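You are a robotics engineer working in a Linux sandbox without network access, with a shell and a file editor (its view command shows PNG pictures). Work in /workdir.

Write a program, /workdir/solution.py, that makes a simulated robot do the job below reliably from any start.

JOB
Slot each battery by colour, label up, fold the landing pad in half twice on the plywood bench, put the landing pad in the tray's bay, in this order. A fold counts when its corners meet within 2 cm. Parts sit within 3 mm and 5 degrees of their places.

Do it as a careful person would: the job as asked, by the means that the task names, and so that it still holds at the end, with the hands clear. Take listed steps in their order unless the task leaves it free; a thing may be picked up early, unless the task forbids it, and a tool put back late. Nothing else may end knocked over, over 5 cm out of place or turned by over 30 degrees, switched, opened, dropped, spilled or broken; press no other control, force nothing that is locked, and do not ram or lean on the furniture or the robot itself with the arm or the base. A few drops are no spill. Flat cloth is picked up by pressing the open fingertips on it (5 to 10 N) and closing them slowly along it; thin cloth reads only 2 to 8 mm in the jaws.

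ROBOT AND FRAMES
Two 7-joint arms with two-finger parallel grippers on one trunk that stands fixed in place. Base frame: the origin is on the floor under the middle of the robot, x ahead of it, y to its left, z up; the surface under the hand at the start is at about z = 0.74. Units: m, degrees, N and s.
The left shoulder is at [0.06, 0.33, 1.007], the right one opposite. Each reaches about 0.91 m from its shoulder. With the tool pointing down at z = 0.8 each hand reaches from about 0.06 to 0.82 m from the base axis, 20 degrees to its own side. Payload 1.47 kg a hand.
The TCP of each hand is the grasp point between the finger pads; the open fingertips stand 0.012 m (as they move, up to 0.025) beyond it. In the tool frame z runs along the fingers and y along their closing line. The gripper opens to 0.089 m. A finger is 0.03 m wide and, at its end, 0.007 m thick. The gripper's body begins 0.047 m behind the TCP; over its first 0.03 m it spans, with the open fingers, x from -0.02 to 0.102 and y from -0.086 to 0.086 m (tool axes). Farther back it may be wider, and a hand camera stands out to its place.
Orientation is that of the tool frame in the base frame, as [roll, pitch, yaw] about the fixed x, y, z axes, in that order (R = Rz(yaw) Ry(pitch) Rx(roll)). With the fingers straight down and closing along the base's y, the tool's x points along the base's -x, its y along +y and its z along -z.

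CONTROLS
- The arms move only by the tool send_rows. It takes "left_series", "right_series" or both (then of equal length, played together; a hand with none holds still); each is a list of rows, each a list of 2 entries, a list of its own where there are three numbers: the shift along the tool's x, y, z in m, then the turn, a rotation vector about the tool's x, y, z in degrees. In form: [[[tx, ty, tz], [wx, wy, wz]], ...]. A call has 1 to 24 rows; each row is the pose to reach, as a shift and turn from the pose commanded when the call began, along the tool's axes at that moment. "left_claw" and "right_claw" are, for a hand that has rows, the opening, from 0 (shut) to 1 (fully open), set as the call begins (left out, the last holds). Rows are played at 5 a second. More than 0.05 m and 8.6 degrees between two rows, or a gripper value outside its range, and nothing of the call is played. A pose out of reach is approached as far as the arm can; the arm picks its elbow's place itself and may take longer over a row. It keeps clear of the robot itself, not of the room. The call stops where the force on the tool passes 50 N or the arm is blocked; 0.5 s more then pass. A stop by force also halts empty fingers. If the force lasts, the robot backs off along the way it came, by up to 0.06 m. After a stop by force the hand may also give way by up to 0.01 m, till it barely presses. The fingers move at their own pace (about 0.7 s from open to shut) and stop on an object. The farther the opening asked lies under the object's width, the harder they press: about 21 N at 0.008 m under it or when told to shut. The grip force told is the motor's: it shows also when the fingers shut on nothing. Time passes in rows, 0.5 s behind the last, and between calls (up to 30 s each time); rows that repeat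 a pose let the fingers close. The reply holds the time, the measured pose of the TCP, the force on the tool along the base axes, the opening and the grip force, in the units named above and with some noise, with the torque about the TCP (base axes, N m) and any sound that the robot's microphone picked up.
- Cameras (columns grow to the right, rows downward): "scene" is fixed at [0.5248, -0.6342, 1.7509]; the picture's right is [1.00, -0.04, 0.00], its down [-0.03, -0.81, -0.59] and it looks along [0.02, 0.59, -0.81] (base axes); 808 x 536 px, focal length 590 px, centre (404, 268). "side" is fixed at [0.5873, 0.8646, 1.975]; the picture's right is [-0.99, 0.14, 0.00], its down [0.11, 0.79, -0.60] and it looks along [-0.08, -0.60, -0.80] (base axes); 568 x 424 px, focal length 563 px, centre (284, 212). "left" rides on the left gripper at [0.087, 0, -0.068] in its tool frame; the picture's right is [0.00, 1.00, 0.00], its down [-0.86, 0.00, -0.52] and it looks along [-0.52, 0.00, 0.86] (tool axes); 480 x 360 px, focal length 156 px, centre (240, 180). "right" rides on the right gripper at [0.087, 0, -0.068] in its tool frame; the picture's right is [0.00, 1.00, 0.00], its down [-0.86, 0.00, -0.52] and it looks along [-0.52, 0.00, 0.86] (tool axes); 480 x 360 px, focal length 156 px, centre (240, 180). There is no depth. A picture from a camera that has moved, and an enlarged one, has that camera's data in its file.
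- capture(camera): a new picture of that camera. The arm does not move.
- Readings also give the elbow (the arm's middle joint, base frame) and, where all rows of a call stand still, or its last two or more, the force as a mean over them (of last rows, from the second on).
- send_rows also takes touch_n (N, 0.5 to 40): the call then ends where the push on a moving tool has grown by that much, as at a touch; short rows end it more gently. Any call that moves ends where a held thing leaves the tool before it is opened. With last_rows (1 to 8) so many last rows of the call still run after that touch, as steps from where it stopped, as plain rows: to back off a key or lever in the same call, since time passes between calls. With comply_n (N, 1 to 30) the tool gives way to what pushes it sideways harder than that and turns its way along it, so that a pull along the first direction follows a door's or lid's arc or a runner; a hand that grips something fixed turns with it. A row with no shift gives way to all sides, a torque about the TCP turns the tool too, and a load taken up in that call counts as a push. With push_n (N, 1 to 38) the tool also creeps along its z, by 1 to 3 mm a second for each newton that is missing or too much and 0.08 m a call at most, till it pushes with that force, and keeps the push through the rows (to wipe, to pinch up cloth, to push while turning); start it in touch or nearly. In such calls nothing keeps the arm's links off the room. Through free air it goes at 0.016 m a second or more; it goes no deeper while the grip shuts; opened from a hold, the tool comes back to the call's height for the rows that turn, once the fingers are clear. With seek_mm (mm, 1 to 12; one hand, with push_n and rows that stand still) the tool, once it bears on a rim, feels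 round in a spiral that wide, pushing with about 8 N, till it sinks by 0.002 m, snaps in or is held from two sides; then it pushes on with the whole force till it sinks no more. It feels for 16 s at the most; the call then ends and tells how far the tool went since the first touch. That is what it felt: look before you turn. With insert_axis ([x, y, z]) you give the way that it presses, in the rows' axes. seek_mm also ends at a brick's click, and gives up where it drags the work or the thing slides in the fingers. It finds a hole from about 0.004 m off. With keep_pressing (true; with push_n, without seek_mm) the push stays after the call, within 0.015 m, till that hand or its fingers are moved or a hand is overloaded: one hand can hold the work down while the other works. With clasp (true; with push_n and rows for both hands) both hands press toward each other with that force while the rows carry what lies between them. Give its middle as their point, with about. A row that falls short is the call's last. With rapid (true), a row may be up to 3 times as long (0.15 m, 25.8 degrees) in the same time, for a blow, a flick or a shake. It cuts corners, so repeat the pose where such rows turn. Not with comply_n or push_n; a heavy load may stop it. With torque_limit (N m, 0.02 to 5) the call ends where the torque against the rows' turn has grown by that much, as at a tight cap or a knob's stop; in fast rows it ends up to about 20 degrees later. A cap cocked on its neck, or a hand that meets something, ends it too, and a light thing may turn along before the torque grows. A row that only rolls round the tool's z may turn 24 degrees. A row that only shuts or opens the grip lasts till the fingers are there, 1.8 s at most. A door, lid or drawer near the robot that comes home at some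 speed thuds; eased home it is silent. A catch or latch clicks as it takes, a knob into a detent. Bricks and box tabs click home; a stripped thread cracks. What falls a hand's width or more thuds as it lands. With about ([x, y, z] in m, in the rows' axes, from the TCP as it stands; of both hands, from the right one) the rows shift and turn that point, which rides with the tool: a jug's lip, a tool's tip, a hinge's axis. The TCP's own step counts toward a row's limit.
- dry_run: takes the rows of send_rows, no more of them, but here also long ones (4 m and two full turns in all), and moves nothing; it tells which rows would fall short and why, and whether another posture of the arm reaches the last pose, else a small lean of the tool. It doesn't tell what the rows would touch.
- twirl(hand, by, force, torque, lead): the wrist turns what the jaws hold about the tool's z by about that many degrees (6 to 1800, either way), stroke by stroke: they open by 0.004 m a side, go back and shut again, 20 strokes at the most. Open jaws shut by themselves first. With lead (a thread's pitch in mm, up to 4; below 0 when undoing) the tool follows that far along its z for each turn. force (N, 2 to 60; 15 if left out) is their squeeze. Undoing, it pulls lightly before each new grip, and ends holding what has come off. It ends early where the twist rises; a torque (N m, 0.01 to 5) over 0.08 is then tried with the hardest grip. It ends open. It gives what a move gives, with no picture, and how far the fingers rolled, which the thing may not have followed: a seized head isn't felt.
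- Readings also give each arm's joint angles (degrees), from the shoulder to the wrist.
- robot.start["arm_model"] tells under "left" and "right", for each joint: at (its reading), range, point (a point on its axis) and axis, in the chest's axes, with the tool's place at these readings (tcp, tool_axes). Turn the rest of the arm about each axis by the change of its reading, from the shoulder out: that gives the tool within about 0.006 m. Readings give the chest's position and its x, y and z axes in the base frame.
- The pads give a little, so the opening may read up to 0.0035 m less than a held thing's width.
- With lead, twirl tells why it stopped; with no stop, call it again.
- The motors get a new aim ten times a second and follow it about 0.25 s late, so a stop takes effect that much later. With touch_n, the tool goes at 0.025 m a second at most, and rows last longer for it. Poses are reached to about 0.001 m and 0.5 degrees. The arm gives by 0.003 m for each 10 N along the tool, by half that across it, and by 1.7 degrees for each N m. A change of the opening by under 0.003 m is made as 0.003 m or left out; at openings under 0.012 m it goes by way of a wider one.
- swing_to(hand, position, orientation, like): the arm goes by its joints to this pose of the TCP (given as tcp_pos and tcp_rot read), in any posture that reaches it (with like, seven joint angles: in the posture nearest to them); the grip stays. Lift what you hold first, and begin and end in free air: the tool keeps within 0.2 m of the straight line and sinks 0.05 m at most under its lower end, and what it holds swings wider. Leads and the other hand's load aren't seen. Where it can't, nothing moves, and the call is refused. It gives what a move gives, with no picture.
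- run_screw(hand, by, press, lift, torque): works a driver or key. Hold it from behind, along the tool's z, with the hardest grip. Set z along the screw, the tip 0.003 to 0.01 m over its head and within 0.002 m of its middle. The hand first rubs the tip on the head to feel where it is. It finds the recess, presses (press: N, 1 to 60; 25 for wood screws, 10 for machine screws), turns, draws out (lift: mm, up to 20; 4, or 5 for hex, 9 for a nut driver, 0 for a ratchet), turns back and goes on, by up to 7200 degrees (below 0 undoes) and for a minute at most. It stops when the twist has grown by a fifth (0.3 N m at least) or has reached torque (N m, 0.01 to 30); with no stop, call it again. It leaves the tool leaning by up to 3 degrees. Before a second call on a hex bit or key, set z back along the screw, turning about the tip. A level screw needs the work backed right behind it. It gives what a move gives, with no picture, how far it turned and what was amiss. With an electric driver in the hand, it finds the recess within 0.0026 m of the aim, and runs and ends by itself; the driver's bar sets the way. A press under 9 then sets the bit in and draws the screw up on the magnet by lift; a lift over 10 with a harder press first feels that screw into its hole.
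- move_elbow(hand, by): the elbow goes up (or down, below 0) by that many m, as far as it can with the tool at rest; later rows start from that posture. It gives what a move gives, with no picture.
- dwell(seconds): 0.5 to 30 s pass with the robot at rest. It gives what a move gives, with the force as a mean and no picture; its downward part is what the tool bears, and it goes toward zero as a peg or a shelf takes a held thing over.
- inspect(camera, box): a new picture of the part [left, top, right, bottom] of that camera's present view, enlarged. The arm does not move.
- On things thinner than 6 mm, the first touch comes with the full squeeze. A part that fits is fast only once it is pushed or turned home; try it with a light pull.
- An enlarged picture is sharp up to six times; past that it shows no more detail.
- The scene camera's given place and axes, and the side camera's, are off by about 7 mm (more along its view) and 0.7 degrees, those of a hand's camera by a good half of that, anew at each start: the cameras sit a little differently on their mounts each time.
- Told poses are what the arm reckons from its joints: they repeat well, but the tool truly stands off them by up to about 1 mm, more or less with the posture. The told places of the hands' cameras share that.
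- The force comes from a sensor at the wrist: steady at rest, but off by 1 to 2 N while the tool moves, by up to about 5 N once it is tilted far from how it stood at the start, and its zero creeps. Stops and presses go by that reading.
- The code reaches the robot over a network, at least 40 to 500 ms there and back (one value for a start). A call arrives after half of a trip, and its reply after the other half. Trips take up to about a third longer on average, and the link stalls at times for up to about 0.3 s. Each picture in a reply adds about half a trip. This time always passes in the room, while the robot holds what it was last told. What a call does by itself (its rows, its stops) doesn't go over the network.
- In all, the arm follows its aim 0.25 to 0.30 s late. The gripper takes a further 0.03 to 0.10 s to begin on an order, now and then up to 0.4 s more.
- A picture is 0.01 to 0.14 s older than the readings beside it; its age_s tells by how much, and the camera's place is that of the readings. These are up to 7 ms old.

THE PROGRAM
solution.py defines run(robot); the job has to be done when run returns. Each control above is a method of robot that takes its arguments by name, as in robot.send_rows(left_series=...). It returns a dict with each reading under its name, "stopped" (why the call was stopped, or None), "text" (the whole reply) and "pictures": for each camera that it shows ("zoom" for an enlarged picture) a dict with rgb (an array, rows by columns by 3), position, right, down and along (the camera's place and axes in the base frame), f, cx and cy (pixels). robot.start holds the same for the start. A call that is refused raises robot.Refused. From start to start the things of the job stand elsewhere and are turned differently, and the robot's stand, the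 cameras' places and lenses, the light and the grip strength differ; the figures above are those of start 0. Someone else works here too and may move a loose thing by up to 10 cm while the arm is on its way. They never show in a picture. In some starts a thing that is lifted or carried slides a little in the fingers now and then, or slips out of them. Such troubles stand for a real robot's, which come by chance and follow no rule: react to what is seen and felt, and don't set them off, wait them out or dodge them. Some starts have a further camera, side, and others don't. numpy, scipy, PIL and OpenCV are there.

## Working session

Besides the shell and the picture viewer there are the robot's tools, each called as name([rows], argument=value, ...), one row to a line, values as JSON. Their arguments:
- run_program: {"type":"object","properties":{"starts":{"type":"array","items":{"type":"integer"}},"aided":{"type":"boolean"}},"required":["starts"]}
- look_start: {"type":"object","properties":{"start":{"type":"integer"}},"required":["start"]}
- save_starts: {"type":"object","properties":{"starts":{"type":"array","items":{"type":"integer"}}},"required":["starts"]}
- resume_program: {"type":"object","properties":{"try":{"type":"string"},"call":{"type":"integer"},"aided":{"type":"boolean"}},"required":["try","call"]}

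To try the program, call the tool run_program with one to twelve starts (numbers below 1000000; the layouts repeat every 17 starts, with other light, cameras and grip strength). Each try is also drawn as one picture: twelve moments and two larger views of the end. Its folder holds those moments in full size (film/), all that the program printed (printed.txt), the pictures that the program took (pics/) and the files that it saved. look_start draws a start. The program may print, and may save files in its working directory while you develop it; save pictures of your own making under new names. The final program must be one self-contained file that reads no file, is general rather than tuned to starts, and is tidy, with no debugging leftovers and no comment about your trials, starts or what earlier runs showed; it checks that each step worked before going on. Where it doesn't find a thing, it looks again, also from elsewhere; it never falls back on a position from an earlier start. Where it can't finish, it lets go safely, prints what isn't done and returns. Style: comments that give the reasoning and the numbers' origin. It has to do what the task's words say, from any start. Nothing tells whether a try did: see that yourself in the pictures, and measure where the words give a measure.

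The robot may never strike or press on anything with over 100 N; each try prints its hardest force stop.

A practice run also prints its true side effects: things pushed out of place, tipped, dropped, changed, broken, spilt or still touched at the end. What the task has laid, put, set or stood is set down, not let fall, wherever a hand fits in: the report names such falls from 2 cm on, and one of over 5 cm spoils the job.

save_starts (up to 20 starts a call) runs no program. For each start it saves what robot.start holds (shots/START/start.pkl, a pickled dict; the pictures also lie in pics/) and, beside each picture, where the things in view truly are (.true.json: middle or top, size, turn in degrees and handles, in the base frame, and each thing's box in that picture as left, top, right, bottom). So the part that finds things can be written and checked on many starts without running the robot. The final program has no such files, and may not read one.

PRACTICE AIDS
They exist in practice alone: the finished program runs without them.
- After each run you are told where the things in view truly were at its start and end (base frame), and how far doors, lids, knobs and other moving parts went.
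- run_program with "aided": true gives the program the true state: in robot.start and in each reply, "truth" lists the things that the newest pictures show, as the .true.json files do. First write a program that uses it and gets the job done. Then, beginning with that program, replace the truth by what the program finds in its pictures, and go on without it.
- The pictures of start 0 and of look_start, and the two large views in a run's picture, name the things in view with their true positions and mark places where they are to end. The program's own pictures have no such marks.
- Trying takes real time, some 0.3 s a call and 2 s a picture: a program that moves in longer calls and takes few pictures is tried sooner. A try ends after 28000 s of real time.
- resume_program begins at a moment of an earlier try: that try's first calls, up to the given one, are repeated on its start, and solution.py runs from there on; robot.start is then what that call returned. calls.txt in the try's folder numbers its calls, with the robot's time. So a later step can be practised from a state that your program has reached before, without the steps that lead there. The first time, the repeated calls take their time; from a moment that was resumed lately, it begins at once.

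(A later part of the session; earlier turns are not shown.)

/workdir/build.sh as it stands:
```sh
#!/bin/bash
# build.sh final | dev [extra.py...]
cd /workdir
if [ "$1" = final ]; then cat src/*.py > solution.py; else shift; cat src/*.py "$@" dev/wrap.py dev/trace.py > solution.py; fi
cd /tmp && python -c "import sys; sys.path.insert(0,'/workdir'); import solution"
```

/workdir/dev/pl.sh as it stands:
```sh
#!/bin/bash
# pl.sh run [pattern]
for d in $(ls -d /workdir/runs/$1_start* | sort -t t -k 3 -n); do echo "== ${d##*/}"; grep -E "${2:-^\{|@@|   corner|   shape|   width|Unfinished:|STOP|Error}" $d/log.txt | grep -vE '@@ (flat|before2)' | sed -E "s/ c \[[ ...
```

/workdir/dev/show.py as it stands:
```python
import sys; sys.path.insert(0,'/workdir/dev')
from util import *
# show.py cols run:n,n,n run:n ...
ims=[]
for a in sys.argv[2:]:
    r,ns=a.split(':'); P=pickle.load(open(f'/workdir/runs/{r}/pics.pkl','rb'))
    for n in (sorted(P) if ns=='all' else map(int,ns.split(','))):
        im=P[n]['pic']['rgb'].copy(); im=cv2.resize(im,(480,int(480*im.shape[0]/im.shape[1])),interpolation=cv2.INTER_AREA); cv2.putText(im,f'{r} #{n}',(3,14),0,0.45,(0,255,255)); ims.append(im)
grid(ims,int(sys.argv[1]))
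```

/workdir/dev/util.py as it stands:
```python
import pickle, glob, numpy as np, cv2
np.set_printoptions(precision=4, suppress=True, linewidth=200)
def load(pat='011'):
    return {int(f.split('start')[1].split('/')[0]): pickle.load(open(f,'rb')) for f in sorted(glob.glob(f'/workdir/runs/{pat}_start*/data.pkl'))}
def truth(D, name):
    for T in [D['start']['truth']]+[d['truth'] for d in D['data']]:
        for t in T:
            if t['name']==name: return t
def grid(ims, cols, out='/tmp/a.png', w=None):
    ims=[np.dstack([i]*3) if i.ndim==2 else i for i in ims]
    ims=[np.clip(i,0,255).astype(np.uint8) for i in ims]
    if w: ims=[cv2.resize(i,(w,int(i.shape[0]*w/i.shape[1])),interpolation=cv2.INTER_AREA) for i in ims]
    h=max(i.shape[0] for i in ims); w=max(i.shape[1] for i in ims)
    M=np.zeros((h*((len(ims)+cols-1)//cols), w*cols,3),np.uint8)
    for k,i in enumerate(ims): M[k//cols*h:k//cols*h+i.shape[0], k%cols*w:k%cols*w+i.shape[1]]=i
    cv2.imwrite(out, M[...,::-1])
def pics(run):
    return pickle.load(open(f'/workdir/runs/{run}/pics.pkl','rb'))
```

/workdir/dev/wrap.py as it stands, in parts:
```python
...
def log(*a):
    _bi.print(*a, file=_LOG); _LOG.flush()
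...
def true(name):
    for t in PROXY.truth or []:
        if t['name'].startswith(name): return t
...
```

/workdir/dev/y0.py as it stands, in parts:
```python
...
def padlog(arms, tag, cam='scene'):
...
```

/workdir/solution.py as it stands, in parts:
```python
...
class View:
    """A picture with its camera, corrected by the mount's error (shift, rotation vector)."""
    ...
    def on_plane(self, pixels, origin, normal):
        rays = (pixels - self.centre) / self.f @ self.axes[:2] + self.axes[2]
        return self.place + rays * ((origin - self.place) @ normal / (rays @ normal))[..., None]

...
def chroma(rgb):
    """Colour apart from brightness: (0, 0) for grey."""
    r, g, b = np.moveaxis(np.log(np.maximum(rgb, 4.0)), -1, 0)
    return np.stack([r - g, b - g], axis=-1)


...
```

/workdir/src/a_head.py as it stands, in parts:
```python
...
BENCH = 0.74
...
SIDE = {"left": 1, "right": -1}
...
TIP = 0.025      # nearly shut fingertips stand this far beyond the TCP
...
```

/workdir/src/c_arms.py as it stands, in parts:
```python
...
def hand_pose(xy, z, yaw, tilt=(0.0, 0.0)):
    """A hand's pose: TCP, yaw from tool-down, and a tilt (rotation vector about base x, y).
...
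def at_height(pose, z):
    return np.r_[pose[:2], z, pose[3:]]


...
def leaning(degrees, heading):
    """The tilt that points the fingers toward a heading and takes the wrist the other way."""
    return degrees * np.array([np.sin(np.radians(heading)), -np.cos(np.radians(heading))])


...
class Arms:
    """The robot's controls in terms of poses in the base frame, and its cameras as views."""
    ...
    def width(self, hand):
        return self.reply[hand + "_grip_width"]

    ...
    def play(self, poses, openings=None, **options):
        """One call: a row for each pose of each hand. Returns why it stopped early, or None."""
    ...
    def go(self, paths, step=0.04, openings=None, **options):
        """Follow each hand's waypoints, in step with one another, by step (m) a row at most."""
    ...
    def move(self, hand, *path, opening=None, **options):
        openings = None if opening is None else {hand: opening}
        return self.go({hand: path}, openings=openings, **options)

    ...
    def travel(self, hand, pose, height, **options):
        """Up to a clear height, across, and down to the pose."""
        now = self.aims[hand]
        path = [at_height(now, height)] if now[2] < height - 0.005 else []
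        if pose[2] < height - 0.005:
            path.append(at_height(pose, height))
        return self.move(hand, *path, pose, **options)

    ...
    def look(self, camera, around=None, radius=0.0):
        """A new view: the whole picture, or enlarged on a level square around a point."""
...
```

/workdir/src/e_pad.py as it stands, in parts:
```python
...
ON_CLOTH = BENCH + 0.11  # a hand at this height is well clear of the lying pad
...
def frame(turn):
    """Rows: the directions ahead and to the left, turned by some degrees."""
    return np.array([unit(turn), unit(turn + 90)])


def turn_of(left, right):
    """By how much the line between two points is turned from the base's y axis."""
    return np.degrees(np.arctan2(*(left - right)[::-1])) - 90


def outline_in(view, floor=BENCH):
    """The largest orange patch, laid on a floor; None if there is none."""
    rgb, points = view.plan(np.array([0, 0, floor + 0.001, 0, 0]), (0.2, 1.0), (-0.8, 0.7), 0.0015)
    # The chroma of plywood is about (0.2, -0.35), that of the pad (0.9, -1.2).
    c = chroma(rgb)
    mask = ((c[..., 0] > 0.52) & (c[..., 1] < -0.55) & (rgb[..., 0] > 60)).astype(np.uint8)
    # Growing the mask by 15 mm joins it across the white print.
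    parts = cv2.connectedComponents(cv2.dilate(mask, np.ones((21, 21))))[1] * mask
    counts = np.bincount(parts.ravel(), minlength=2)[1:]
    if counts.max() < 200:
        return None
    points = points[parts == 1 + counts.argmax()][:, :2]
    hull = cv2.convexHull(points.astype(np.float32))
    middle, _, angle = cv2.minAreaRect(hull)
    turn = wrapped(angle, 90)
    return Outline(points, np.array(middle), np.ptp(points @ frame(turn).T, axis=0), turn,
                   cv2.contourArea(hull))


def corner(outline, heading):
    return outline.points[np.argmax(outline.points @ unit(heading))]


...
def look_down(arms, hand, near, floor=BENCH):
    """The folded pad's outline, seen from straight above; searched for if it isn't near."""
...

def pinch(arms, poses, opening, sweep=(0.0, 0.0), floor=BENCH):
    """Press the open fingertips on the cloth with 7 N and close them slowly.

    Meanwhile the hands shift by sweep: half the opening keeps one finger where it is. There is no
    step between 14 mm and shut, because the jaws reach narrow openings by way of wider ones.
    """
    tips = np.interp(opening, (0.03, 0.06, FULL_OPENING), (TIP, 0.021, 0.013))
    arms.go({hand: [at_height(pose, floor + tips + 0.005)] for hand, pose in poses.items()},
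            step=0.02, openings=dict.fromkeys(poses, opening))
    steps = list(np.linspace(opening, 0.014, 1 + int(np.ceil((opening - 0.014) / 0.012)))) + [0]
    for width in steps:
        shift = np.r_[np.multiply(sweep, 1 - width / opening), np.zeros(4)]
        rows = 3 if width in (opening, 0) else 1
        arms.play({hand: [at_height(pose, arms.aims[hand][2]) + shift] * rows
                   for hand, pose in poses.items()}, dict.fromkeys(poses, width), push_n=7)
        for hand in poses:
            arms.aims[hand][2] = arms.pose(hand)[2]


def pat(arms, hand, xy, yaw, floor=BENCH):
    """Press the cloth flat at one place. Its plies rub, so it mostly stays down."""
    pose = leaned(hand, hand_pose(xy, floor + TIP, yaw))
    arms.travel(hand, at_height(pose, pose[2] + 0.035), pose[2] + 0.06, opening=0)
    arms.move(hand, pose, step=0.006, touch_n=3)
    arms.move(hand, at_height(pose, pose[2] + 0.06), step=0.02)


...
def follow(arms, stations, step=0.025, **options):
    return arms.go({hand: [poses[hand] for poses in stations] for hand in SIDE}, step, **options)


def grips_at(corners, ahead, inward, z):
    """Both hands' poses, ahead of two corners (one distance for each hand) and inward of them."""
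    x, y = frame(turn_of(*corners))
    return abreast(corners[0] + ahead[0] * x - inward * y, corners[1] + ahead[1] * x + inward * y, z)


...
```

```bash
cd /workdir && grep -nE "^#(5[5-9]|[6-9][0-9]|10[0-9]) " runs/021_start22/log.txt | grep -E "capture|inspect" | cut -c1-150 | head -30; grep -E "^#(6[4-9]|7[0-9]|8[0-9]|9[0-9]) " runs/021_start33/log.txt | cut -c1-200
```

```text
62:#60 capture {'camera': 'scene'} [padlog<pad_only<DEV]
65:#62 capture {'camera': 'left'} [look<look_down<take_left_edge<fold_to_right<pad_only<DEV]
68:#64 capture {'camera': 'left'} [look<take_left_edge<fold_to_right<pad_only<DEV]
69:#65 inspect {'camera': 'left', 'box': [137, 57, 336, 206]} [look<take_left_edge<fold_to_right<pad_only<DEV]
79:#74 capture {'camera': 'scene'} [padlog<fold_to_right<pad_only<DEV]
82:#76 capture {'camera': 'left'} [look<corner_near<fold_to_right<pad_only<DEV]
83:#77 inspect {'camera': 'left', 'box': [305, 161, 390, 225]} [look<corner_near<fold_to_right<pad_only<DEV]
88:#82 capture {'camera': 'scene'} [padlog<fold_to_right<pad_only<DEV]
93:#86 capture {'camera': 'scene'} [padlog<fold_to_right<pad_only<DEV]
97:#89 capture {'camera': 'right'} [look<refind_tray<stow_pad<pad_only<DEV]
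98:#90 inspect {'camera': 'right', 'box': [56, 0, 471, 311]} [look<refind_tray<stow_pad<pad_only<DEV]
100:#92 capture {'camera': 'right'} [look<look_down<take_left_edge<lay_in_bay<stow_pad<pad_only<DEV]
103:#94 capture {'camera': 'right'} [look<take_left_edge<lay_in_bay<stow_pad<pad_only<DEV]
104:#95 inspect {'camera': 'right', 'box': [126, 45, 341, 206]} [look<take_left_edge<lay_in_bay<stow_pad<pad_only<DEV]
106:#97 capture {'camera': 'right'} [look<look_down<take_left_edge<lay_in_bay<stow_pad<pad_only<DEV]
108:#99 capture {'camera': 'right'} [look<take_left_edge<lay_in_bay<stow_pad<pad_only<DEV]
109:#100 inspect {'camera': 'right', 'box': [127, 45, 342, 206]} [look<take_left_edge<lay_in_bay<stow_pad<pad_only<DEV]
111:#102 capture {'camera': 'right'} [look<look_down<take_left_edge<lay_in_bay<stow_pad<pad_only<DEV]
113:#104 capture {'camera': 'right'} [look<take_left_edge<lay_in_bay<stow_pad<pad_only<DEV]
114:#105 inspect {'camera': 'right', 'box': [130, 47, 341, 205]} [look<take_left_edge<lay_in_bay<stow_pad<pad_only<DEV]
116:#107 capture {'camera': 'right'} [look<look_down<take_left_edge<lay_in_bay<stow_pad<pad_only<DEV]
118:#109 capture {'camera': 'right'} [look<take_left_edge<lay_in_bay<stow_pad<pad_only<DEV]
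#64 capture {'camera': 'left'} [look<take_left_edge<fold_to_right<pad_only<DEV]
#65 inspect {'camera': 'left', 'box': [132, 57, 330, 205]} [look<take_left_edge<fold_to_right<pad_only<DEV]
#66 95.6  [take_left_edge<fold_to_right<pad_only<DEV] {} l: [0.4281, 0.2925, 0.799] [-179.8, 0.2, -3.2] F[-0.2, -0.2, -0.1] w0.0399/0.0  
#67 96.6  [pinch<pinch<take_left_edge<fold_to_right<pad_only] {'left_claw': 0.45} l: [0.4297, 0.2925, 0.7677] [-179.8, 0.1, -3.2] F[-0.1, -0.5, -0.3] w0.0399/0.0  
#68 97.8  [pinch<pinch<take_left_edge<fold_to_right<pad_only<DEV] {'push_n': 7, 'left_claw': 0.45} l: [0.4301, 0.2918, 0.7651] [179.9, -0.1, -3.3] F[-1.9, -0.9, 8.1] w0.0409/2.3  
#69 98.6  [pinch<pinch<take_left_edge<fold_to_right<pad_only<DEV] {'push_n': 7, 'left_claw': 0.35} l: [0.4307, 0.2878, 0.7654] [179.7, -0.4, -2.9] F[-0.3, -0.2, 7.6] w0.0315/0.9  
#70 99.4  [pinch<pinch<take_left_edge<fold_to_right<pad_only<DEV] {'push_n': 7, 'left_claw': 0.25} l: [0.4305, 0.2847, 0.7659] [179.9, -0.1, -2.8] F[0.7, 1.4, 6.6] w0.0224/0.6  
#71 100.7  [pinch<pinch<take_left_edge<fold_to_right<pad_only<DEV] {'push_n': 7, 'left_claw': 0.16} l: [0.43, 0.28, 0.7661] [-179.9, -0.2, -3.0] F[0.9, 1.6, 7.0] w0.0115/0.4  
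#72 101.9  [pinch<pinch<take_left_edge<fold_to_right<pad_only<DEV] {'push_n': 7, 'left_claw': 0.0} l: [0.4291, 0.2734, 0.7661] [179.9, -0.1, -2.9] F[-0.2, 1.7, 7.8] w0.0035/5.2  
#73 102.7  [take_left_edge<fold_to_right<pad_only<DEV] {} l: [0.427, 0.2728, 0.7671] [179.9, 0.2, -3.0] F[-0.1, 0.0, 0.0] w0.0028/4.3  
#74 104.3  [take_left_edge<fold_to_right<pad_only<DEV] {'left_claw': 0.34} l: [0.4297, 0.3128, 0.7673] [179.8, 0.2, -3.0] F[-0.3, -0.5, 0.0] w0.0301/0.1  
#75 106.5  [look_down<take_left_edge<fold_to_right] {'left_claw': 1.0} l: [0.3995, 0.14, 0.9992] [179.9, 0.1, 0.0] F[-0.2, -0.2, -0.1] w0.0889/0.0  
#76 capture {'camera': 'left'} [look<look_down<take_left_edge<fold_to_right<pad_only<DEV]
#77 109.3  [take_left_edge<fold_to_right<pad_only] {'left_claw': 0.45} l: [0.446, 0.3028, 0.8176] [179.9, -0.2, -3.7] F[-0.3, -0.2, -0.1] w0.0399/0.0  
#78 capture {'camera': 'left'} [look<take_left_edge<fold_to_right<pad_only<DEV]
#79 inspect {'camera': 'left', 'box': [129, 58, 329, 207]} [look<take_left_edge<fold_to_right<pad_only<DEV]
#80 110.4  [take_left_edge<fold_to_right<pad_only<DEV] {} l: [0.4458, 0.3028, 0.7989] [179.9, 0.0, -3.7] F[-0.2, -0.2, -0.2] w0.0399/0.1  
#81 111.4  [pinch<pinch<take_left_edge<fold_to_right<pad_only] {'left_claw': 0.45} l: [0.4467, 0.3028, 0.7677] [179.9, 0.0, -3.7] F[-0.2, -0.3, -0.2] w0.0399/0.0  
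#82 112.6  [pinch<pinch<take_left_edge<fold_to_right<pad_only<DEV] {'push_n': 7, 'left_claw': 0.45} l: [0.4475, 0.3019, 0.7648] [179.6, -0.2, -3.8] F[-1.2, -0.6, 7.1] w0.0409/0.9  
#83 113.9  [pinch<pinch<take_left_edge<fold_to_right<pad_only<DEV] {'push_n': 7, 'left_claw': 0.35} l: [0.4476, 0.2981, 0.7651] [179.8, -0.3, -3.8] F[-0.5, -0.9, 7.9] w0.0315/1.5  
#84 115.2  [pinch<pinch<take_left_edge<fold_to_right<pad_only<DEV] {'push_n': 7, 'left_claw': 0.25} l: [0.4481, 0.2935, 0.7651] [179.9, -0.1, -3.9] F[1.0, -0.2, 6.2] w0.0224/0.6  
#85 116.0  [pinch<pinch<take_left_edge<fold_to_right<pad_only<DEV] {'push_n': 7, 'left_claw': 0.16} l: [0.4474, 0.2912, 0.7655] [-179.9, -0.2, -3.7] F[0.4, 1.8, 7.5] w0.0136/1.5  
#86 117.2  [pinch<pinch<take_left_edge<fold_to_right<pad_only<DEV] {'push_n': 7, 'left_claw': 0.0} l: [0.4463, 0.2831, 0.7673] [-180.0, 0.0, -3.5] F[0.6, 1.7, 7.5] w0.0059/8.4  
#87 119.2  [take_left_edge<fold_to_right<pad_only<DEV] {} l: [0.4436, 0.2783, 0.7983] [180.0, 0.4, -3.6] F[-0.2, -0.3, -0.3] w0.0035/3.0  
#88 120.4  [take_left_edge<fold_to_right<pad_only<DEV] {} l: [0.4442, 0.2837, 0.7673] [-179.8, 0.0, -3.5] F[-0.1, 0.1, 1.0] w0.0038/4.0  
#89 121.8  [take_left_edge<fold_to_right<pad_only<DEV] {'left_claw': 0.34} l: [0.4471, 0.3239, 0.7674] [-179.9, 0.1, -3.6] F[-0.3, -0.4, -0.2] w0.0301/0.2  
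#90 123.9  [look_down<take_left_edge<fold_to_right] {'left_claw': 1.0} l: [0.4014, 0.1555, 0.9982] [-179.9, 0.2, 0.0] F[-0.2, 0.0, -0.3] w0.0889/0.1  
#91 capture {'camera': 'left'} [look<look_down<take_left_edge<fold_to_right<pad_only<DEV]
#92 126.1  [take_left_edge<fold_to_right<pad_only] {'left_claw': 0.45} l: [0.4199, 0.3255, 0.8177] [-179.9, 0.4, -3.6] F[-0.2, -0.2, -0.2] w0.0395/0.2  
#93 capture {'camera': 'left'} [look<take_left_edge<fold_to_right<pad_only<DEV]
#94 inspect {'camera': 'left', 'box': [131, 55, 332, 206]} [look<take_left_edge<fold_to_right<pad_only<DEV]
#95 127.2  [take_left_edge<fold_to_right<pad_only<DEV] {} l: [0.4208, 0.3209, 0.7977] [-179.9, 0.3, -3.7] F[-0.3, -0.1, -0.4] w0.0395/0.1  
#96 128.2  [pinch<pinch<take_left_edge<fold_to_right<pad_only] {'left_claw': 0.45} l: [0.4207, 0.3209, 0.7675] [-179.9, 0.2, -3.7] F[0.1, -0.3, -0.1] w0.0395/0.1  
#97 129.3  [pinch<pinch<take_left_edge<fold_to_right<pad_only<DEV] {'push_n': 7, 'left_claw': 0.45} l: [0.4216, 0.3203, 0.765] [179.8, 0.0, -3.7] F[-2.0, -0.8, 7.3] w0.0403/0.9  
#98 130.7  [pinch<pinch<take_left_edge<fold_to_right<pad_only<DEV] {'push_n': 7, 'left_claw': 0.35} l: [0.4219, 0.3164, 0.7657] [179.8, -0.3, -3.8] F[-0.7, -0.9, 8.3] w0.0297/0.8  
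#99 132.0  [pinch<pinch<take_left_edge<fold_to_right<pad_only<DEV] {'push_n': 7, 'left_claw': 0.25} l: [0.4219, 0.3125, 0.7663] [-179.9, -0.4, -3.6] F[-0.7, -0.4, 7.8] w0.0199/0.1  
```

```bash
cd /workdir && python dev/show.py 3 021_start22:62,77,92,95 021_start23:62 021_start33:62,76,79,91
```

```text
(no output)
```

View /tmp/a.png

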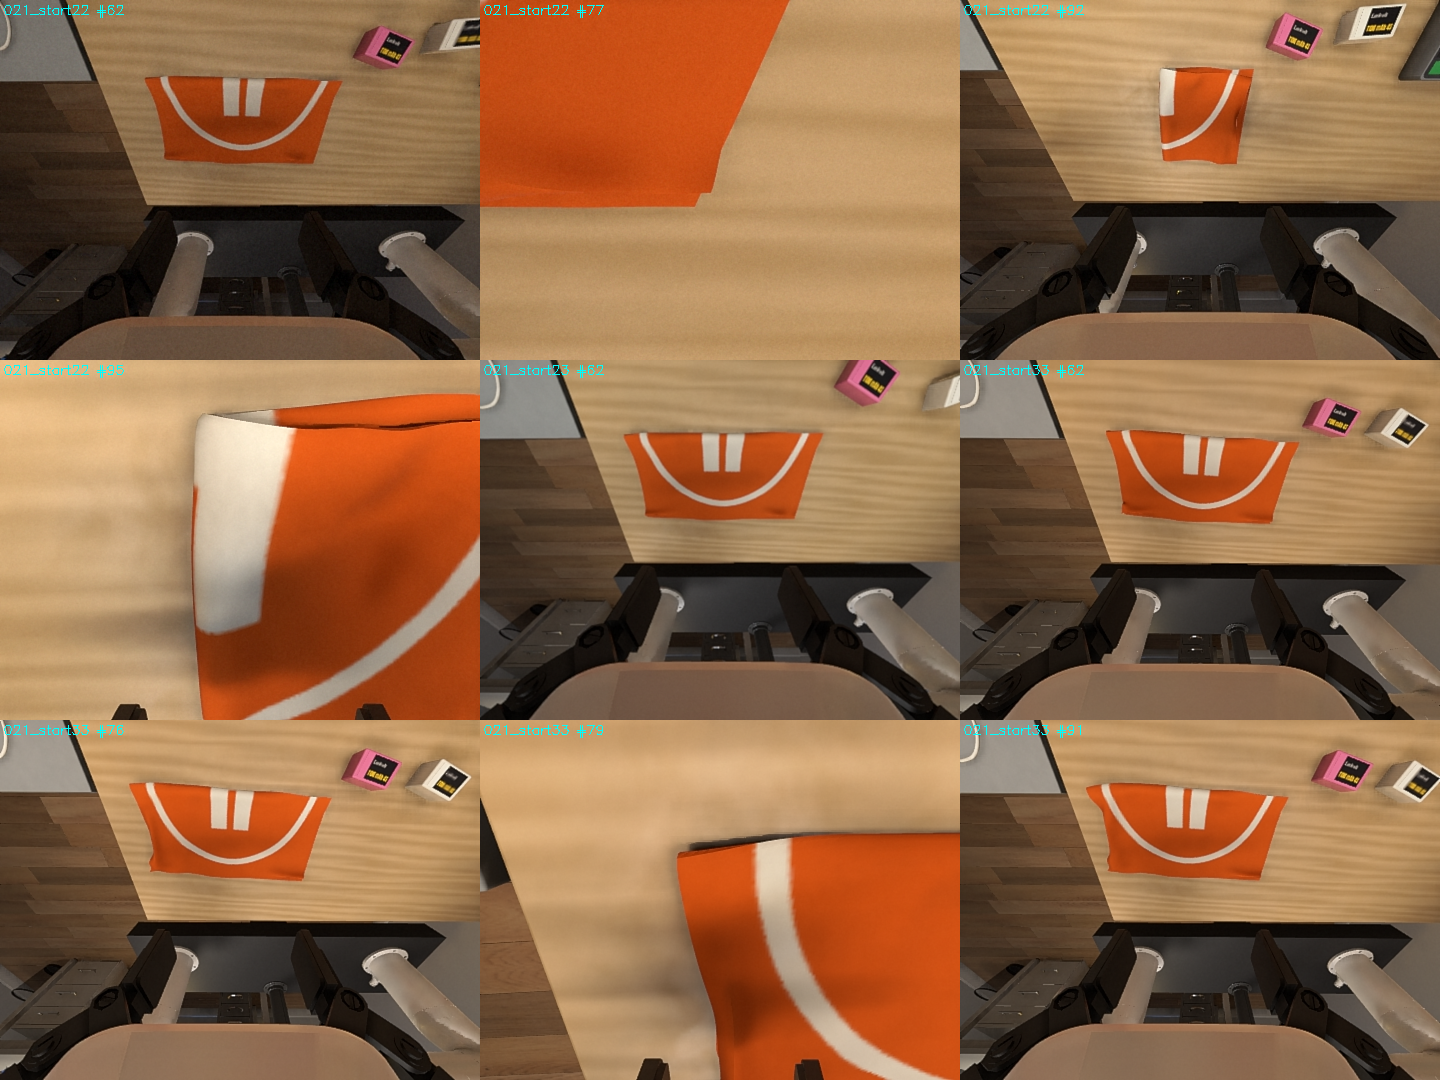

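```bash
cd /workdir && cat dev/util.py && cat > /tmp/kinks.py <<'E'
import sys,pickle; sys.path.insert(0,'/workdir'); import os; os.chdir('/tmp')
from solution import *
for run,n in (('021_start22',77),('021_start33',79),('021_start33',94),('021_start22',95),('021_start18',79)):
    P=pickle.load(open(f'/workdir/runs/{run}/pics.pkl','rb'))
    if n not in P: continue
    p=P[n]['pic']; v=View(p,np.zeros(6),np.ones(3))
    c=chroma(v.rgb); m=((c[...,0]>0.55)&(c[...,1]<-0.6)).astype(np.uint8)
    cs=max(cv2.findContours(m,cv2.RETR_EXTERNAL,cv2.CHAIN_APPROX_NONE)[0],key=len)
    q=cv2.approxPolyDP(cs,1.2,True)[:,0].astype(float)
    X=v.on_plane(q,np.array([0,0,0.742]),np.array([0,0,1.]))[:,:2]
    print(run,n,(X*1000).round().astype(int).tolist())
E
python /tmp/kinks.py; grep -n "fold_toward_robot \[" -B1 runs/021_start*/log.txt | grep capture | cut -c1-60
```

```text
import pickle, glob, numpy as np, cv2
np.set_printoptions(precision=4, suppress=True, linewidth=200)
def load(pat='011'):
    return {int(f.split('start')[1].split('/')[0]): pickle.load(open(f,'rb')) for f in sorted(glob.glob(f'/workdir/runs/{pat}_start*/data.pkl'))}
def truth(D, name):
    for T in [D['start']['truth']]+[d['truth'] for d in D['data']]:
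        for t in T:
            if t['name']==name: return t
def grid(ims, cols, out='/tmp/a.png', w=None):
    ims=[np.dstack([i]*3) if i.ndim==2 else i for i in ims]
    ims=[np.clip(i,0,255).astype(np.uint8) for i in ims]
    if w: ims=[cv2.resize(i,(w,int(i.shape[0]*w/i.shape[1])),interpolation=cv2.INTER_AREA) for i in ims]
    h=max(i.shape[0] for i in ims); w=max(i.shape[1] for i in ims)
    M=np.zeros((h*((len(ims)+cols-1)//cols), w*cols,3),np.uint8)
    for k,i in enumerate(ims): M[k//cols*h:k//cols*h+i.shape[0], k%cols*w:k%cols*w+i.shape[1]]=i
    cv2.imwrite(out, M[...,::-1])
def pics(run):
    return pickle.load(open(f'/workdir/runs/{run}/pics.pkl','rb'))
021_start22 77 [[340, 78], [338, 17], [343, 16], [343, 14], [358, 16], [370, 15], [402, 14], [404, 88], [403, 90]]
021_start33 79 [[514, 322], [512, 323], [501, 324], [475, 322], [445, 317], [439, 316], [425, 318], [418, 317], [407, 317], [405, 281], [413, 280], [414, 277], [415, 280], [417, 274], [417, 271], [415, 269], [404, 267], [402, 236], [404, 239], [405, 240], [410, 250], [416, 258], [435, 273], [457, 286], [460, 286], [461, 288], [468, 291], [472, 291], [472, 292], [481, 293], [481, 294], [483, 294], [485, 294], [496, 296], [497, 296], [513, 296], [515, 295], [515, 296], [516, 293], [515, 316], [514, 319]]
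021_start33 94 [[513, 345], [512, 345], [510, 346], [498, 344], [493, 343], [485, 338], [476, 335], [468, 332], [461, 332], [427, 335], [416, 337], [406, 341], [389, 352], [384, 353], [381, 303], [387, 302], [385, 302], [388, 302], [388, 300], [391, 299], [390, 293], [388, 292], [381, 290], [376, 217], [388, 220], [390, 229], [392, 230], [394, 237], [403, 257], [406, 259], [408, 264], [410, 266], [411, 268], [420, 280], [439, 296], [450, 304], [451, 304], [452, 305], [456, 307], [459, 308], [460, 309], [462, 309], [468, 311], [470, 311], [471, 312], [477, 313], [478, 313], [482, 314], [491, 316], [497, 316], [499, 317], [505, 317], [511, 318], [514, 317], [515, 318], [516, 317], [517, 320], [516, 330]]
021_start22 95 [[512, 73], [514, 92], [512, 130], [512, 138], [512, 140], [512, 140], [508, 140], [507, 133], [506, 133], [504, 134], [499, 135], [493, 137], [484, 139], [464, 144], [443, 148], [436, 148], [433, 150], [428, 169], [429, 172], [429, 174], [433, 179], [394, 182], [378, 182], [377, 162], [386, 147], [399, 121], [412, 102], [423, 91], [434, 80], [445, 72], [468, 60]]
021_start18 79 [[506, 327], [498, 328], [472, 325], [456, 322], [449, 320], [440, 315], [434, 314], [412, 313], [403, 316], [402, 279], [408, 279], [409, 276], [409, 279], [410, 277], [410, 276], [411, 275], [411, 268], [402, 265], [402, 236], [406, 242], [409, 249], [416, 259], [436, 277], [446, 283], [447, 285], [450, 286], [451, 287], [454, 288], [462, 292], [465, 292], [466, 294], [477, 297], [477, 298], [481, 298], [482, 299], [503, 301], [506, 301], [507, 301], [509, 301], [509, 301], [510, 300], [507, 321], [506, 323]]
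runs/021_start18/log.txt-62-#60 capture {'camera': 'scene'} 
runs/021_start21/log.txt-66-#64 capture {'camera': 'scene'} 
runs/021_start22/log.txt-62-#60 capture {'camera': 'scene'} 
runs/021_start23/log.txt-62-#60 capture {'camera': 'scene'} 
runs/021_start26/log.txt-62-#60 capture {'camera': 'scene'} 
runs/021_start27/log.txt-68-#66 capture {'camera': 'scene'} 
runs/021_start31/log.txt-62-#60 capture {'camera': 'scene'} 
runs/021_start33/log.txt-62-#60 capture {'camera': 'scene'} 
```

```bash
cd /workdir && cat > dev/mk.py <<'E'
# mk.py RUN: table of mounts for resumed tries, keyed by the green pack's place
import sys,glob,pickle,re
rows=[]
for d in glob.glob(f'/workdir/runs/{sys.argv[1]}_start*'):
    m=[l for l in open(d+'/log.txt') if l.startswith('mounts')]
    P=pickle.load(open(d+'/pics.pkl','rb'))
    g=[t['centre'][:2] for k in sorted(P) for t in P[k]['truth'] or [] if t['name'].startswith('green')][-1]
    rows.append((g,int(d.split('start')[1]),eval(m[0][7:])))
print('KNOWN =',rows)
print('''
def resumed(robot):
    arms = Arms(robot); robot.capture(camera='scene')
    g = true('green')['centre'][:2]
    _, start, m = min(KNOWN, key=lambda r: np.linalg.norm(np.subtract(r[0], g)))
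    arms.mounts = {k: np.array(v) for k, v in m.items()}
    PROXY.start['truth'] = PROXY.truth
    return arms, start
''')
E
python dev/mk.py 021 > dev/k.py
python - <<'E'
import re
s=open('/workdir/src/e_pad.py').read()
s=s.replace('''    mask = ((c[..., 0] > 0.52) & (c[..., 1] < -0.55) & (rgb[..., 0] > 60)).astype(np.uint8)
    # Growing the mask by 15 mm joins it across the white print.
    parts = cv2.connectedComponents(cv2.dilate(mask, np.ones((21, 21))))[1] * mask
''','''    orange = (c[..., 0] > 0.52) & (c[..., 1] < -0.55) & (rgb[..., 0] > 60)
    white = (c[..., 1] > -0.16) & (rgb[..., 2] > 135)
    # No white print is over 45 mm from orange; growing the mask bridges its blurred border.
    mask = np.uint8(orange | white & (cv2.dilate(np.uint8(orange), np.ones((61, 61))) > 0))
    parts = cv2.connectedComponents(cv2.dilate(mask, np.ones((7, 7))))[1] * mask
''')
s=s.replace("def pinch(arms, poses, opening, sweep=(0.0, 0.0), floor=BENCH):","def pinch(arms, poses, opening, sweep=(0.0, 0.0), floor=BENCH, force=7):").replace("dict.fromkeys(poses, width), push_n=7)","dict.fromkeys(poses, width), push_n=force)")
open('/workdir/src/e_pad.py','w').write(s)
E
cat > dev/y2.py <<'E'
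def trial(arms, hand, tilt=0, force=7, xm=0.075, w=0.04, out=0.007, side=1, sweep=0.5):
    C = padlog(arms, 'pre')
    A, B = C[3, :2], C[2, :2]
    x, y = frame(turn_of(A, B)); turn = turn_of(A, B)
    o = look_down(arms, hand, (A + B) / 2 + (0.08, 0)); y = y * side
    along = (A if side > 0 else B) @ x + xm
    edge = (o.points[np.abs(o.points @ x - along) < 0.015] @ y).max()
    pose = hand_pose(along * x + (edge + out - w / 2) * y, 0.8, 180 + turn, leaning(tilt, turn - 90 * side))
    pose[:2] += TIP * np.sin(np.radians(tilt)) * y
    arms.travel(hand, pose, ON_CLOTH, opening=w)
    pinch(arms, {hand: pose}, w, -y * w * sweep, force=force)
    low = arms.aims[hand].copy()
    arms.move(hand, low + np.r_[-0.02 * y, 0.07, np.zeros(3)], step=0.015)
    log('   width lifted', arms.width(hand), 'V', tilt, force, xm, w, out, side)
    padlog(arms, 'lifted')
    return low, y
def DEV(robot):
    arms, start = resumed(robot)
    C = padlog(arms, 'start')
    pat(arms, 'left', C[2, :2] + (0.03, 0.014), 90)
    trial(arms, 'left', tilt=4, force=10)
E
./build.sh dev dev/y0.py dev/k.py dev/y2.py
```

```text
(no output)
```

resume_program(try="021_start26", call=60, aided=true)

```text
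start 26: the program ran to its end; ended at 127 s after 19 calls; force stops 0; side effects: landing pad is still touched; picture: runs/022_start26/film.png
truly, at the start (base frame, m): green flight pack middle [0.628, -0.166, 0.756], turned -98.0 degrees; pink flight pack middle [0.574, -0.06, 0.756], turned -69.0 degrees; white flight pack middle [0.532, -0.152, 0.756], turned -82.0 degrees; blue flight pack middle [0.639, -0.023, 0.756], turned -81.0 degrees; landing pad middle [0.697, 0.206, 0.741], its own corners [[0.58, 0.405, 0.741], [0.503, 0.086, 0.741], [0.825, 0.014, 0.741], [0.759, 0.216, 0.741]], 88% lying open; plywood bench top [0.625, -0.275, 0.74], turned -90.0 degrees; tray's bay top [0.714, -0.4, 0.744], turned -90.0 degrees; grey field tray middle [0.67, -0.4, 0.758], turned -90.0 degrees
truly, at the end (base frame, m): green flight pack middle [0.628, -0.166, 0.756], turned -98.0 degrees; pink flight pack middle [0.574, -0.06, 0.756], turned -69.0 degrees; white flight pack middle [0.532, -0.152, 0.756], turned -82.0 degrees; blue flight pack middle [0.639, -0.023, 0.756], turned -81.0 degrees; landing pad middle [0.421, 0.181, 0.756], its own corners [[0.355, 0.324, 0.82], [0.361, 0.026, 0.742], [0.338, 0.023, 0.741], [0.361, 0.322, 0.819]], 44% lying open; plywood bench top [0.625, -0.275, 0.74], turned -90.0 degrees; tray's bay top [0.714, -0.4, 0.744], turned -90.0 degrees; white lead middle [0.6, 0.585, 0.742]; grey field tray middle [0.67, -0.4, 0.758], turned -90.0 degrees; white plug middle [0.698, 0.545, 0.746], turned -90.0 degrees; white plug middle [0.698, 0.625, 0.746], turned -90.0 degrees
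```

```bash
cd /workdir; dev/pl.sh 022
```

```text
== 022_start26
@@ start [[357,359,742],[359,27,742],[337,24,741],[350,358,741]] open 0.5 top 0.755 d03,d12 7 22 max 336
@@ before_pat [[357,359,742],[359,27,742],[337,24,741],[350,358,741]] open 0.5 top 0.755 d03,d12 7 22 max 336
#5 108.0  [pat<DEV] {touch_n: 3} l: [0.3674,0.0377,0.7666] [179.9,-0.2,-90.0] F[-0.3,0.2,0.9] w0.0/19.0 STOP row 6 (left hand): the force on the tool changed by as much a
@@ pat [[357,359,742],[361,27,742],[338,24,741],[350,358,741]] open 0.5 top 0.755 d03,d12 7 23 max 336
@@ pre [[357,359,742],[361,27,742],[338,24,741],[350,358,741]] open 0.5 top 0.755 d03,d12 7 23 max 336
   width 0.0028
   width lifted 0.0028 V 4 10 0.075 0.04 0.007 1
@@ lifted [[355,324,820],[361,26,742],[338,23,741],[361,322,819]] open 0.45 top 0.825 d03,d12 6 23 max 312
```

```bash
cd /workdir && python - <<'E'
import sys; sys.path.insert(0,'dev')
from util import *
ims=[]
for r,ns in (('019_start1',(54,55,73)),('019_start5',(54,55,73)),('019_start10',(54,55,73)),('019_start14',(54,55,73))):
    P=pics(r)
    for n in ns:
        if n in P:
            im=cv2.resize(P[n]['pic']['rgb'][130:250,160:320],(480,360),interpolation=cv2.INTER_CUBIC); cv2.putText(im,f'{r} #{n} {P[n]["cam"]}',(3,14),0,0.45,(0,255,255)); ims.append(im)
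grid(ims,3)
E
```

```text
(no output)
```

View /tmp/a.png

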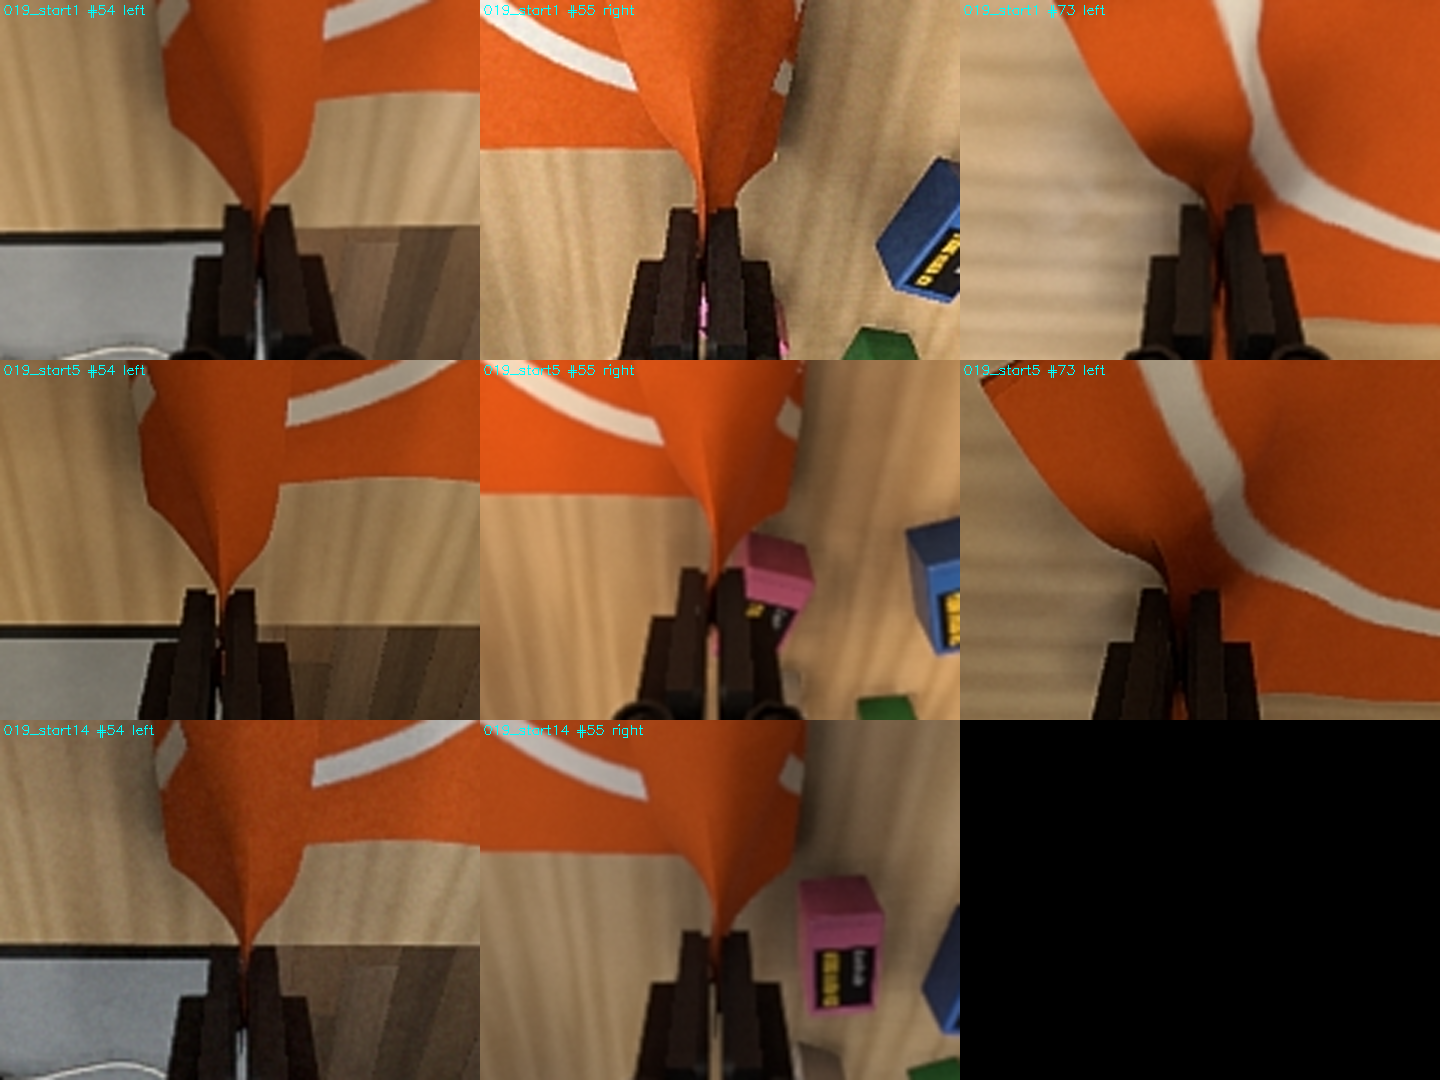

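```bash
cd /workdir && grep -E "^#(4[6-9]|5[0-9]) " runs/021_start26/log.txt | cut -c1-260; cat > dev/y3.py <<'E'
def land(arms, ahead=(0.022, 0.022), z=0.773, o=0.035, fwd=0.0, iron=0.0, up=0.0):
    outlines = [outline_in(arms.look(hand)) for hand in SIDE]
    C = padlog(arms, 'laid')
    corners = [corner(outline, 150 * SIDE[hand]) for hand, outline in zip(SIDE, outlines)]
    log('   corner err', (corners[0] - C[3, :2]) * 1000, (corners[1] - C[2, :2]) * 1000)
    span = np.linalg.norm(arms.aims['left'][:2] - arms.aims['right'][:2])
    inward = (np.linalg.norm(np.subtract(*corners)) - span) / 2 - 0.003
    ahead = np.array(ahead)
    at = lambda d, z: grips_at(corners, ahead + d, inward, z)
    follow(arms, [at(0.03, 0.82), at(0, max(0.785, z + 0.008))])
    follow(arms, [at(0, z)], 0.006)
    log('   width', arms.width('left'), arms.width('right'), arms.aims['left'][:2], arms.aims['right'][:2])
    padlog(arms, 'over')
    rows = [at(-fwd / 2, z + up / 2), at(-fwd, z + up), at(-fwd, z + up)]
    arms.play({h: [r[h] for r in rows] for h in SIDE}, dict.fromkeys(SIDE, o))
    padlog(arms, 'open')
    if iron: follow(arms, [at(-iron, z + up + 0.002)], 0.01)
    arms.go({hand: [at_height(arms.aims[hand], ON_CLOTH)] for hand in SIDE}, step=0.02)
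    padlog(arms, 'landed')
def DEV(robot):
    arms, start = resumed(robot)
    log(V); land(arms, **V)
E
cat > dev/v.sh <<'E'
#!/bin/bash
cd /workdir; echo "V = dict($2)" > dev/var.py; ./build.sh dev dev/y0.py dev/k.py dev/$1.py dev/var.py
E
chmod +x dev/v.sh; dev/v.sh y3 "ahead=(0.025,0.025), z=0.782"
```

```text
#46 75.2  [pinch<pinch<take_near_corners<fold_toward_robot<pad_only<DEV] {'push_n': 7, 'left_claw': 0.16, 'right_claw': 0.16} l: [0.5939, 0.3867, 0.7663] [-179.5, 0.3, -103.9] F[1.5, -0.3, 7.6] w0.0124/0.6 r: [0.5241, 0.1004, 0.7672] [179.8, -0.4, 76.5] F[1.5,
#47 76.5  [pinch<pinch<take_near_corners<fold_toward_robot<pad_only<DEV] {'push_n': 7, 'left_claw': 0.0, 'right_claw': 0.0} l: [0.5929, 0.3866, 0.7659] [-179.4, 0.1, -103.7] F[1.3, 0.4, 7.1] w0.0044/5.5 r: [0.5225, 0.1012, 0.7669] [179.8, -0.4, 76.4] F[0.2, -0
#48 78.3  [follow<take_near_corners<fold_toward_robot<pad_only<DEV] {} l: [0.5902, 0.3871, 0.7946] [179.4, 0.1, -103.7] F[0.3, 0.3, 0.0] w0.002/24.0 r: [0.5203, 0.0998, 0.7946] [-179.8, 0.1, 76.5] F[0.0, 0.1, -0.4] w0.0024/5.6  
#49 81.8  [follow<fold_toward_robot<pad_only<DEV] {} l: [0.3104, 0.3401, 1.1171] [179.6, -0.1, -89.8] F[0.1, 0.1, -0.2] w0.002/24.2 r: [0.3099, 0.0466, 1.1172] [180.0, 0.1, 90.0] F[0.1, 0.1, -0.1] w0.0024/5.2  
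#50 83.5 dwell [fold_toward_robot<pad_only<DEV] {'seconds': 1}  
#51 89.1  [follow<fold_toward_robot<pad_only<DEV] {} l: [0.5357, 0.3406, 0.8678] [179.8, 0.0, -89.9] F[0.3, 0.4, 0.0] w0.002/23.8 r: [0.5358, 0.0456, 0.8673] [180.0, 0.1, 90.0] F[0.1, -0.3, 0.0] w0.0024/5.2  
#52 90.0  [follow<fold_toward_robot<pad_only<DEV] {} l: [0.5198, 0.3405, 0.8675] [179.8, 0.0, -89.9] F[0.2, 0.2, -0.2] w0.002/24.1 r: [0.5198, 0.0459, 0.8671] [180.0, 0.1, 90.0] F[0.0, -0.2, 0.0] w0.0024/5.2  
#53 capture {'camera': 'left'} [look<fold_toward_robot<pad_only<DEV]
#54 capture {'camera': 'right'} [look<fold_toward_robot<pad_only<DEV]
#55 93.2  [follow<fold_toward_robot<pad_only<DEV] {} l: [0.3747, 0.3431, 0.7833] [179.9, 0.1, -92.4] F[0.2, 0.4, 0.0] w0.002/24.2 r: [0.3609, 0.0424, 0.7825] [-179.9, 0.2, 87.5] F[-0.3, 0.1, 0.0] w0.0024/5.6  
#56 94.4  [follow<fold_toward_robot<pad_only<DEV] {} l: [0.3751, 0.3431, 0.7714] [179.9, 0.1, -92.4] F[0.3, 0.4, -0.1] w0.002/23.8 r: [0.3608, 0.0426, 0.7708] [-179.8, 0.2, 87.5] F[0.2, 0.0, 0.0] w0.0024/5.5  
#57 96.2  [release<fold_toward_robot<pad_only<DEV] {'left_claw': 0.39, 'right_claw': 0.39} l: [0.3753, 0.343, 0.7715] [179.9, 0.1, -92.7] F[0.2, 0.2, 0.0] w0.0352/0.0 r: [0.3609, 0.0425, 0.771] [-179.8, 0.2, 87.3] F[0.0, 0.1, 0.0] w0.0352/0.2  
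#58 97.8  [release<fold_toward_robot<pad_only<DEV] {} l: [0.375, 0.3433, 0.8495] [180.0, 0.1, -92.7] F[0.3, 0.3, 0.0] w0.0352/0.1 r: [0.3609, 0.0424, 0.8495] [-179.9, 0.1, 87.3] F[0.1, 0.1, -0.1] w0.0352/0.0  
#59 101.3  [park<fold_toward_robot<pad_only] {} r: [0.359, -0.4505, 0.999] [-179.6, -0.3, 89.7] F[-0.6, -0.1, -0.3] w0.0352/0.0  
```

resume_program(try="021_start26", call=52, aided=true)

```text
start 26: the program ran to its end; ended at 99 s after 11 calls; force stops 0; side effects: none; picture: runs/023_start26/film.png
truly, at the start (base frame, m): green flight pack middle [0.628, -0.166, 0.756], turned -98.0 degrees; pink flight pack middle [0.574, -0.06, 0.756], turned -69.0 degrees; white flight pack middle [0.532, -0.152, 0.756], turned -82.0 degrees; blue flight pack middle [0.639, -0.023, 0.756], turned -81.0 degrees; landing pad middle [0.697, 0.206, 0.741], its own corners [[0.58, 0.405, 0.741], [0.503, 0.086, 0.741], [0.825, 0.014, 0.741], [0.759, 0.216, 0.741]], 88% lying open; plywood bench top [0.625, -0.275, 0.74], turned -90.0 degrees; tray's bay top [0.714, -0.4, 0.744], turned -90.0 degrees; grey field tray middle [0.67, -0.4, 0.758], turned -90.0 degrees
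truly, at the end (base frame, m): green flight pack middle [0.628, -0.166, 0.756], turned -98.0 degrees; pink flight pack middle [0.574, -0.06, 0.756], turned -69.0 degrees; white flight pack middle [0.532, -0.152, 0.756], turned -82.0 degrees; blue flight pack middle [0.639, -0.023, 0.756], turned -81.0 degrees; landing pad middle [0.428, 0.189, 0.742], its own corners [[0.353, 0.36, 0.741], [0.366, 0.028, 0.743], [0.346, 0.024, 0.741], [0.349, 0.358, 0.741]], 50% lying open; plywood bench top [0.625, -0.275, 0.74], turned -90.0 degrees; tray's bay top [0.714, -0.4, 0.744], turned -90.0 degrees; white lead middle [0.6, 0.585, 0.742]; white plug middle [0.698, 0.545, 0.746], turned -90.0 degrees; white plug middle [0.698, 0.625, 0.746], turned -90.0 degrees
```

```bash
cd /workdir; dev/v.sh y3 "ahead=(0.035,0.035), z=0.778, o=0.03, fwd=0.015, iron=0.06"
```

```text
(no output)
```

resume_program(try="021_start26", call=52, aided=true)

```text
start 26: the program ran to its end; ended at 101 s after 12 calls; force stops 0; side effects: none; picture: runs/024_start26/film.png
truly, at the start (base frame, m): green flight pack middle [0.628, -0.166, 0.756], turned -98.0 degrees; pink flight pack middle [0.574, -0.06, 0.756], turned -69.0 degrees; white flight pack middle [0.532, -0.152, 0.756], turned -82.0 degrees; blue flight pack middle [0.639, -0.023, 0.756], turned -81.0 degrees; landing pad middle [0.697, 0.206, 0.741], its own corners [[0.58, 0.405, 0.741], [0.503, 0.086, 0.741], [0.825, 0.014, 0.741], [0.759, 0.216, 0.741]], 88% lying open; plywood bench top [0.625, -0.275, 0.74], turned -90.0 degrees; tray's bay top [0.714, -0.4, 0.744], turned -90.0 degrees; grey field tray middle [0.67, -0.4, 0.758], turned -90.0 degrees
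truly, at the end (base frame, m): green flight pack middle [0.628, -0.166, 0.756], turned -98.0 degrees; pink flight pack middle [0.574, -0.06, 0.756], turned -69.0 degrees; white flight pack middle [0.532, -0.152, 0.756], turned -82.0 degrees; blue flight pack middle [0.639, -0.023, 0.756], turned -81.0 degrees; landing pad middle [0.433, 0.189, 0.742], its own corners [[0.364, 0.36, 0.741], [0.38, 0.029, 0.742], [0.346, 0.024, 0.741], [0.35, 0.358, 0.741]], 52% lying open; plywood bench top [0.625, -0.275, 0.74], turned -90.0 degrees; tray's bay top [0.714, -0.4, 0.744], turned -90.0 degrees; white lead middle [0.6, 0.585, 0.742]; white plug middle [0.698, 0.545, 0.746], turned -90.0 degrees
```

```bash
cd /workdir; dev/v.sh y3 "ahead=(0.003,0.003), z=0.773, o=0.04, fwd=-0.02"
```

```text
(no output)
```

resume_program(try="021_start26", call=52, aided=true)

```text
start 26: the program ran to its end; ended at 99 s after 11 calls; force stops 0; side effects: none; picture: runs/025_start26/film.png
truly, at the start (base frame, m): green flight pack middle [0.628, -0.166, 0.756], turned -98.0 degrees; pink flight pack middle [0.574, -0.06, 0.756], turned -69.0 degrees; white flight pack middle [0.532, -0.152, 0.756], turned -82.0 degrees; blue flight pack middle [0.639, -0.023, 0.756], turned -81.0 degrees; landing pad middle [0.697, 0.206, 0.741], its own corners [[0.58, 0.405, 0.741], [0.503, 0.086, 0.741], [0.825, 0.014, 0.741], [0.759, 0.216, 0.741]], 88% lying open; plywood bench top [0.625, -0.275, 0.74], turned -90.0 degrees; tray's bay top [0.714, -0.4, 0.744], turned -90.0 degrees; grey field tray middle [0.67, -0.4, 0.758], turned -90.0 degrees
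truly, at the end (base frame, m): green flight pack middle [0.628, -0.166, 0.756], turned -98.0 degrees; pink flight pack middle [0.574, -0.06, 0.756], turned -69.0 degrees; white flight pack middle [0.532, -0.152, 0.756], turned -82.0 degrees; blue flight pack middle [0.639, -0.023, 0.756], turned -81.0 degrees; landing pad middle [0.418, 0.189, 0.742], its own corners [[0.338, 0.361, 0.741], [0.341, 0.027, 0.741], [0.346, 0.024, 0.741], [0.352, 0.359, 0.741]], 50% lying open; plywood bench top [0.625, -0.275, 0.74], turned -90.0 degrees; tray's bay top [0.714, -0.4, 0.744], turned -90.0 degrees; white lead middle [0.6, 0.585, 0.742]; white plug middle [0.698, 0.545, 0.746], turned -90.0 degrees; white plug middle [0.698, 0.625, 0.746], turned -90.0 degrees
```

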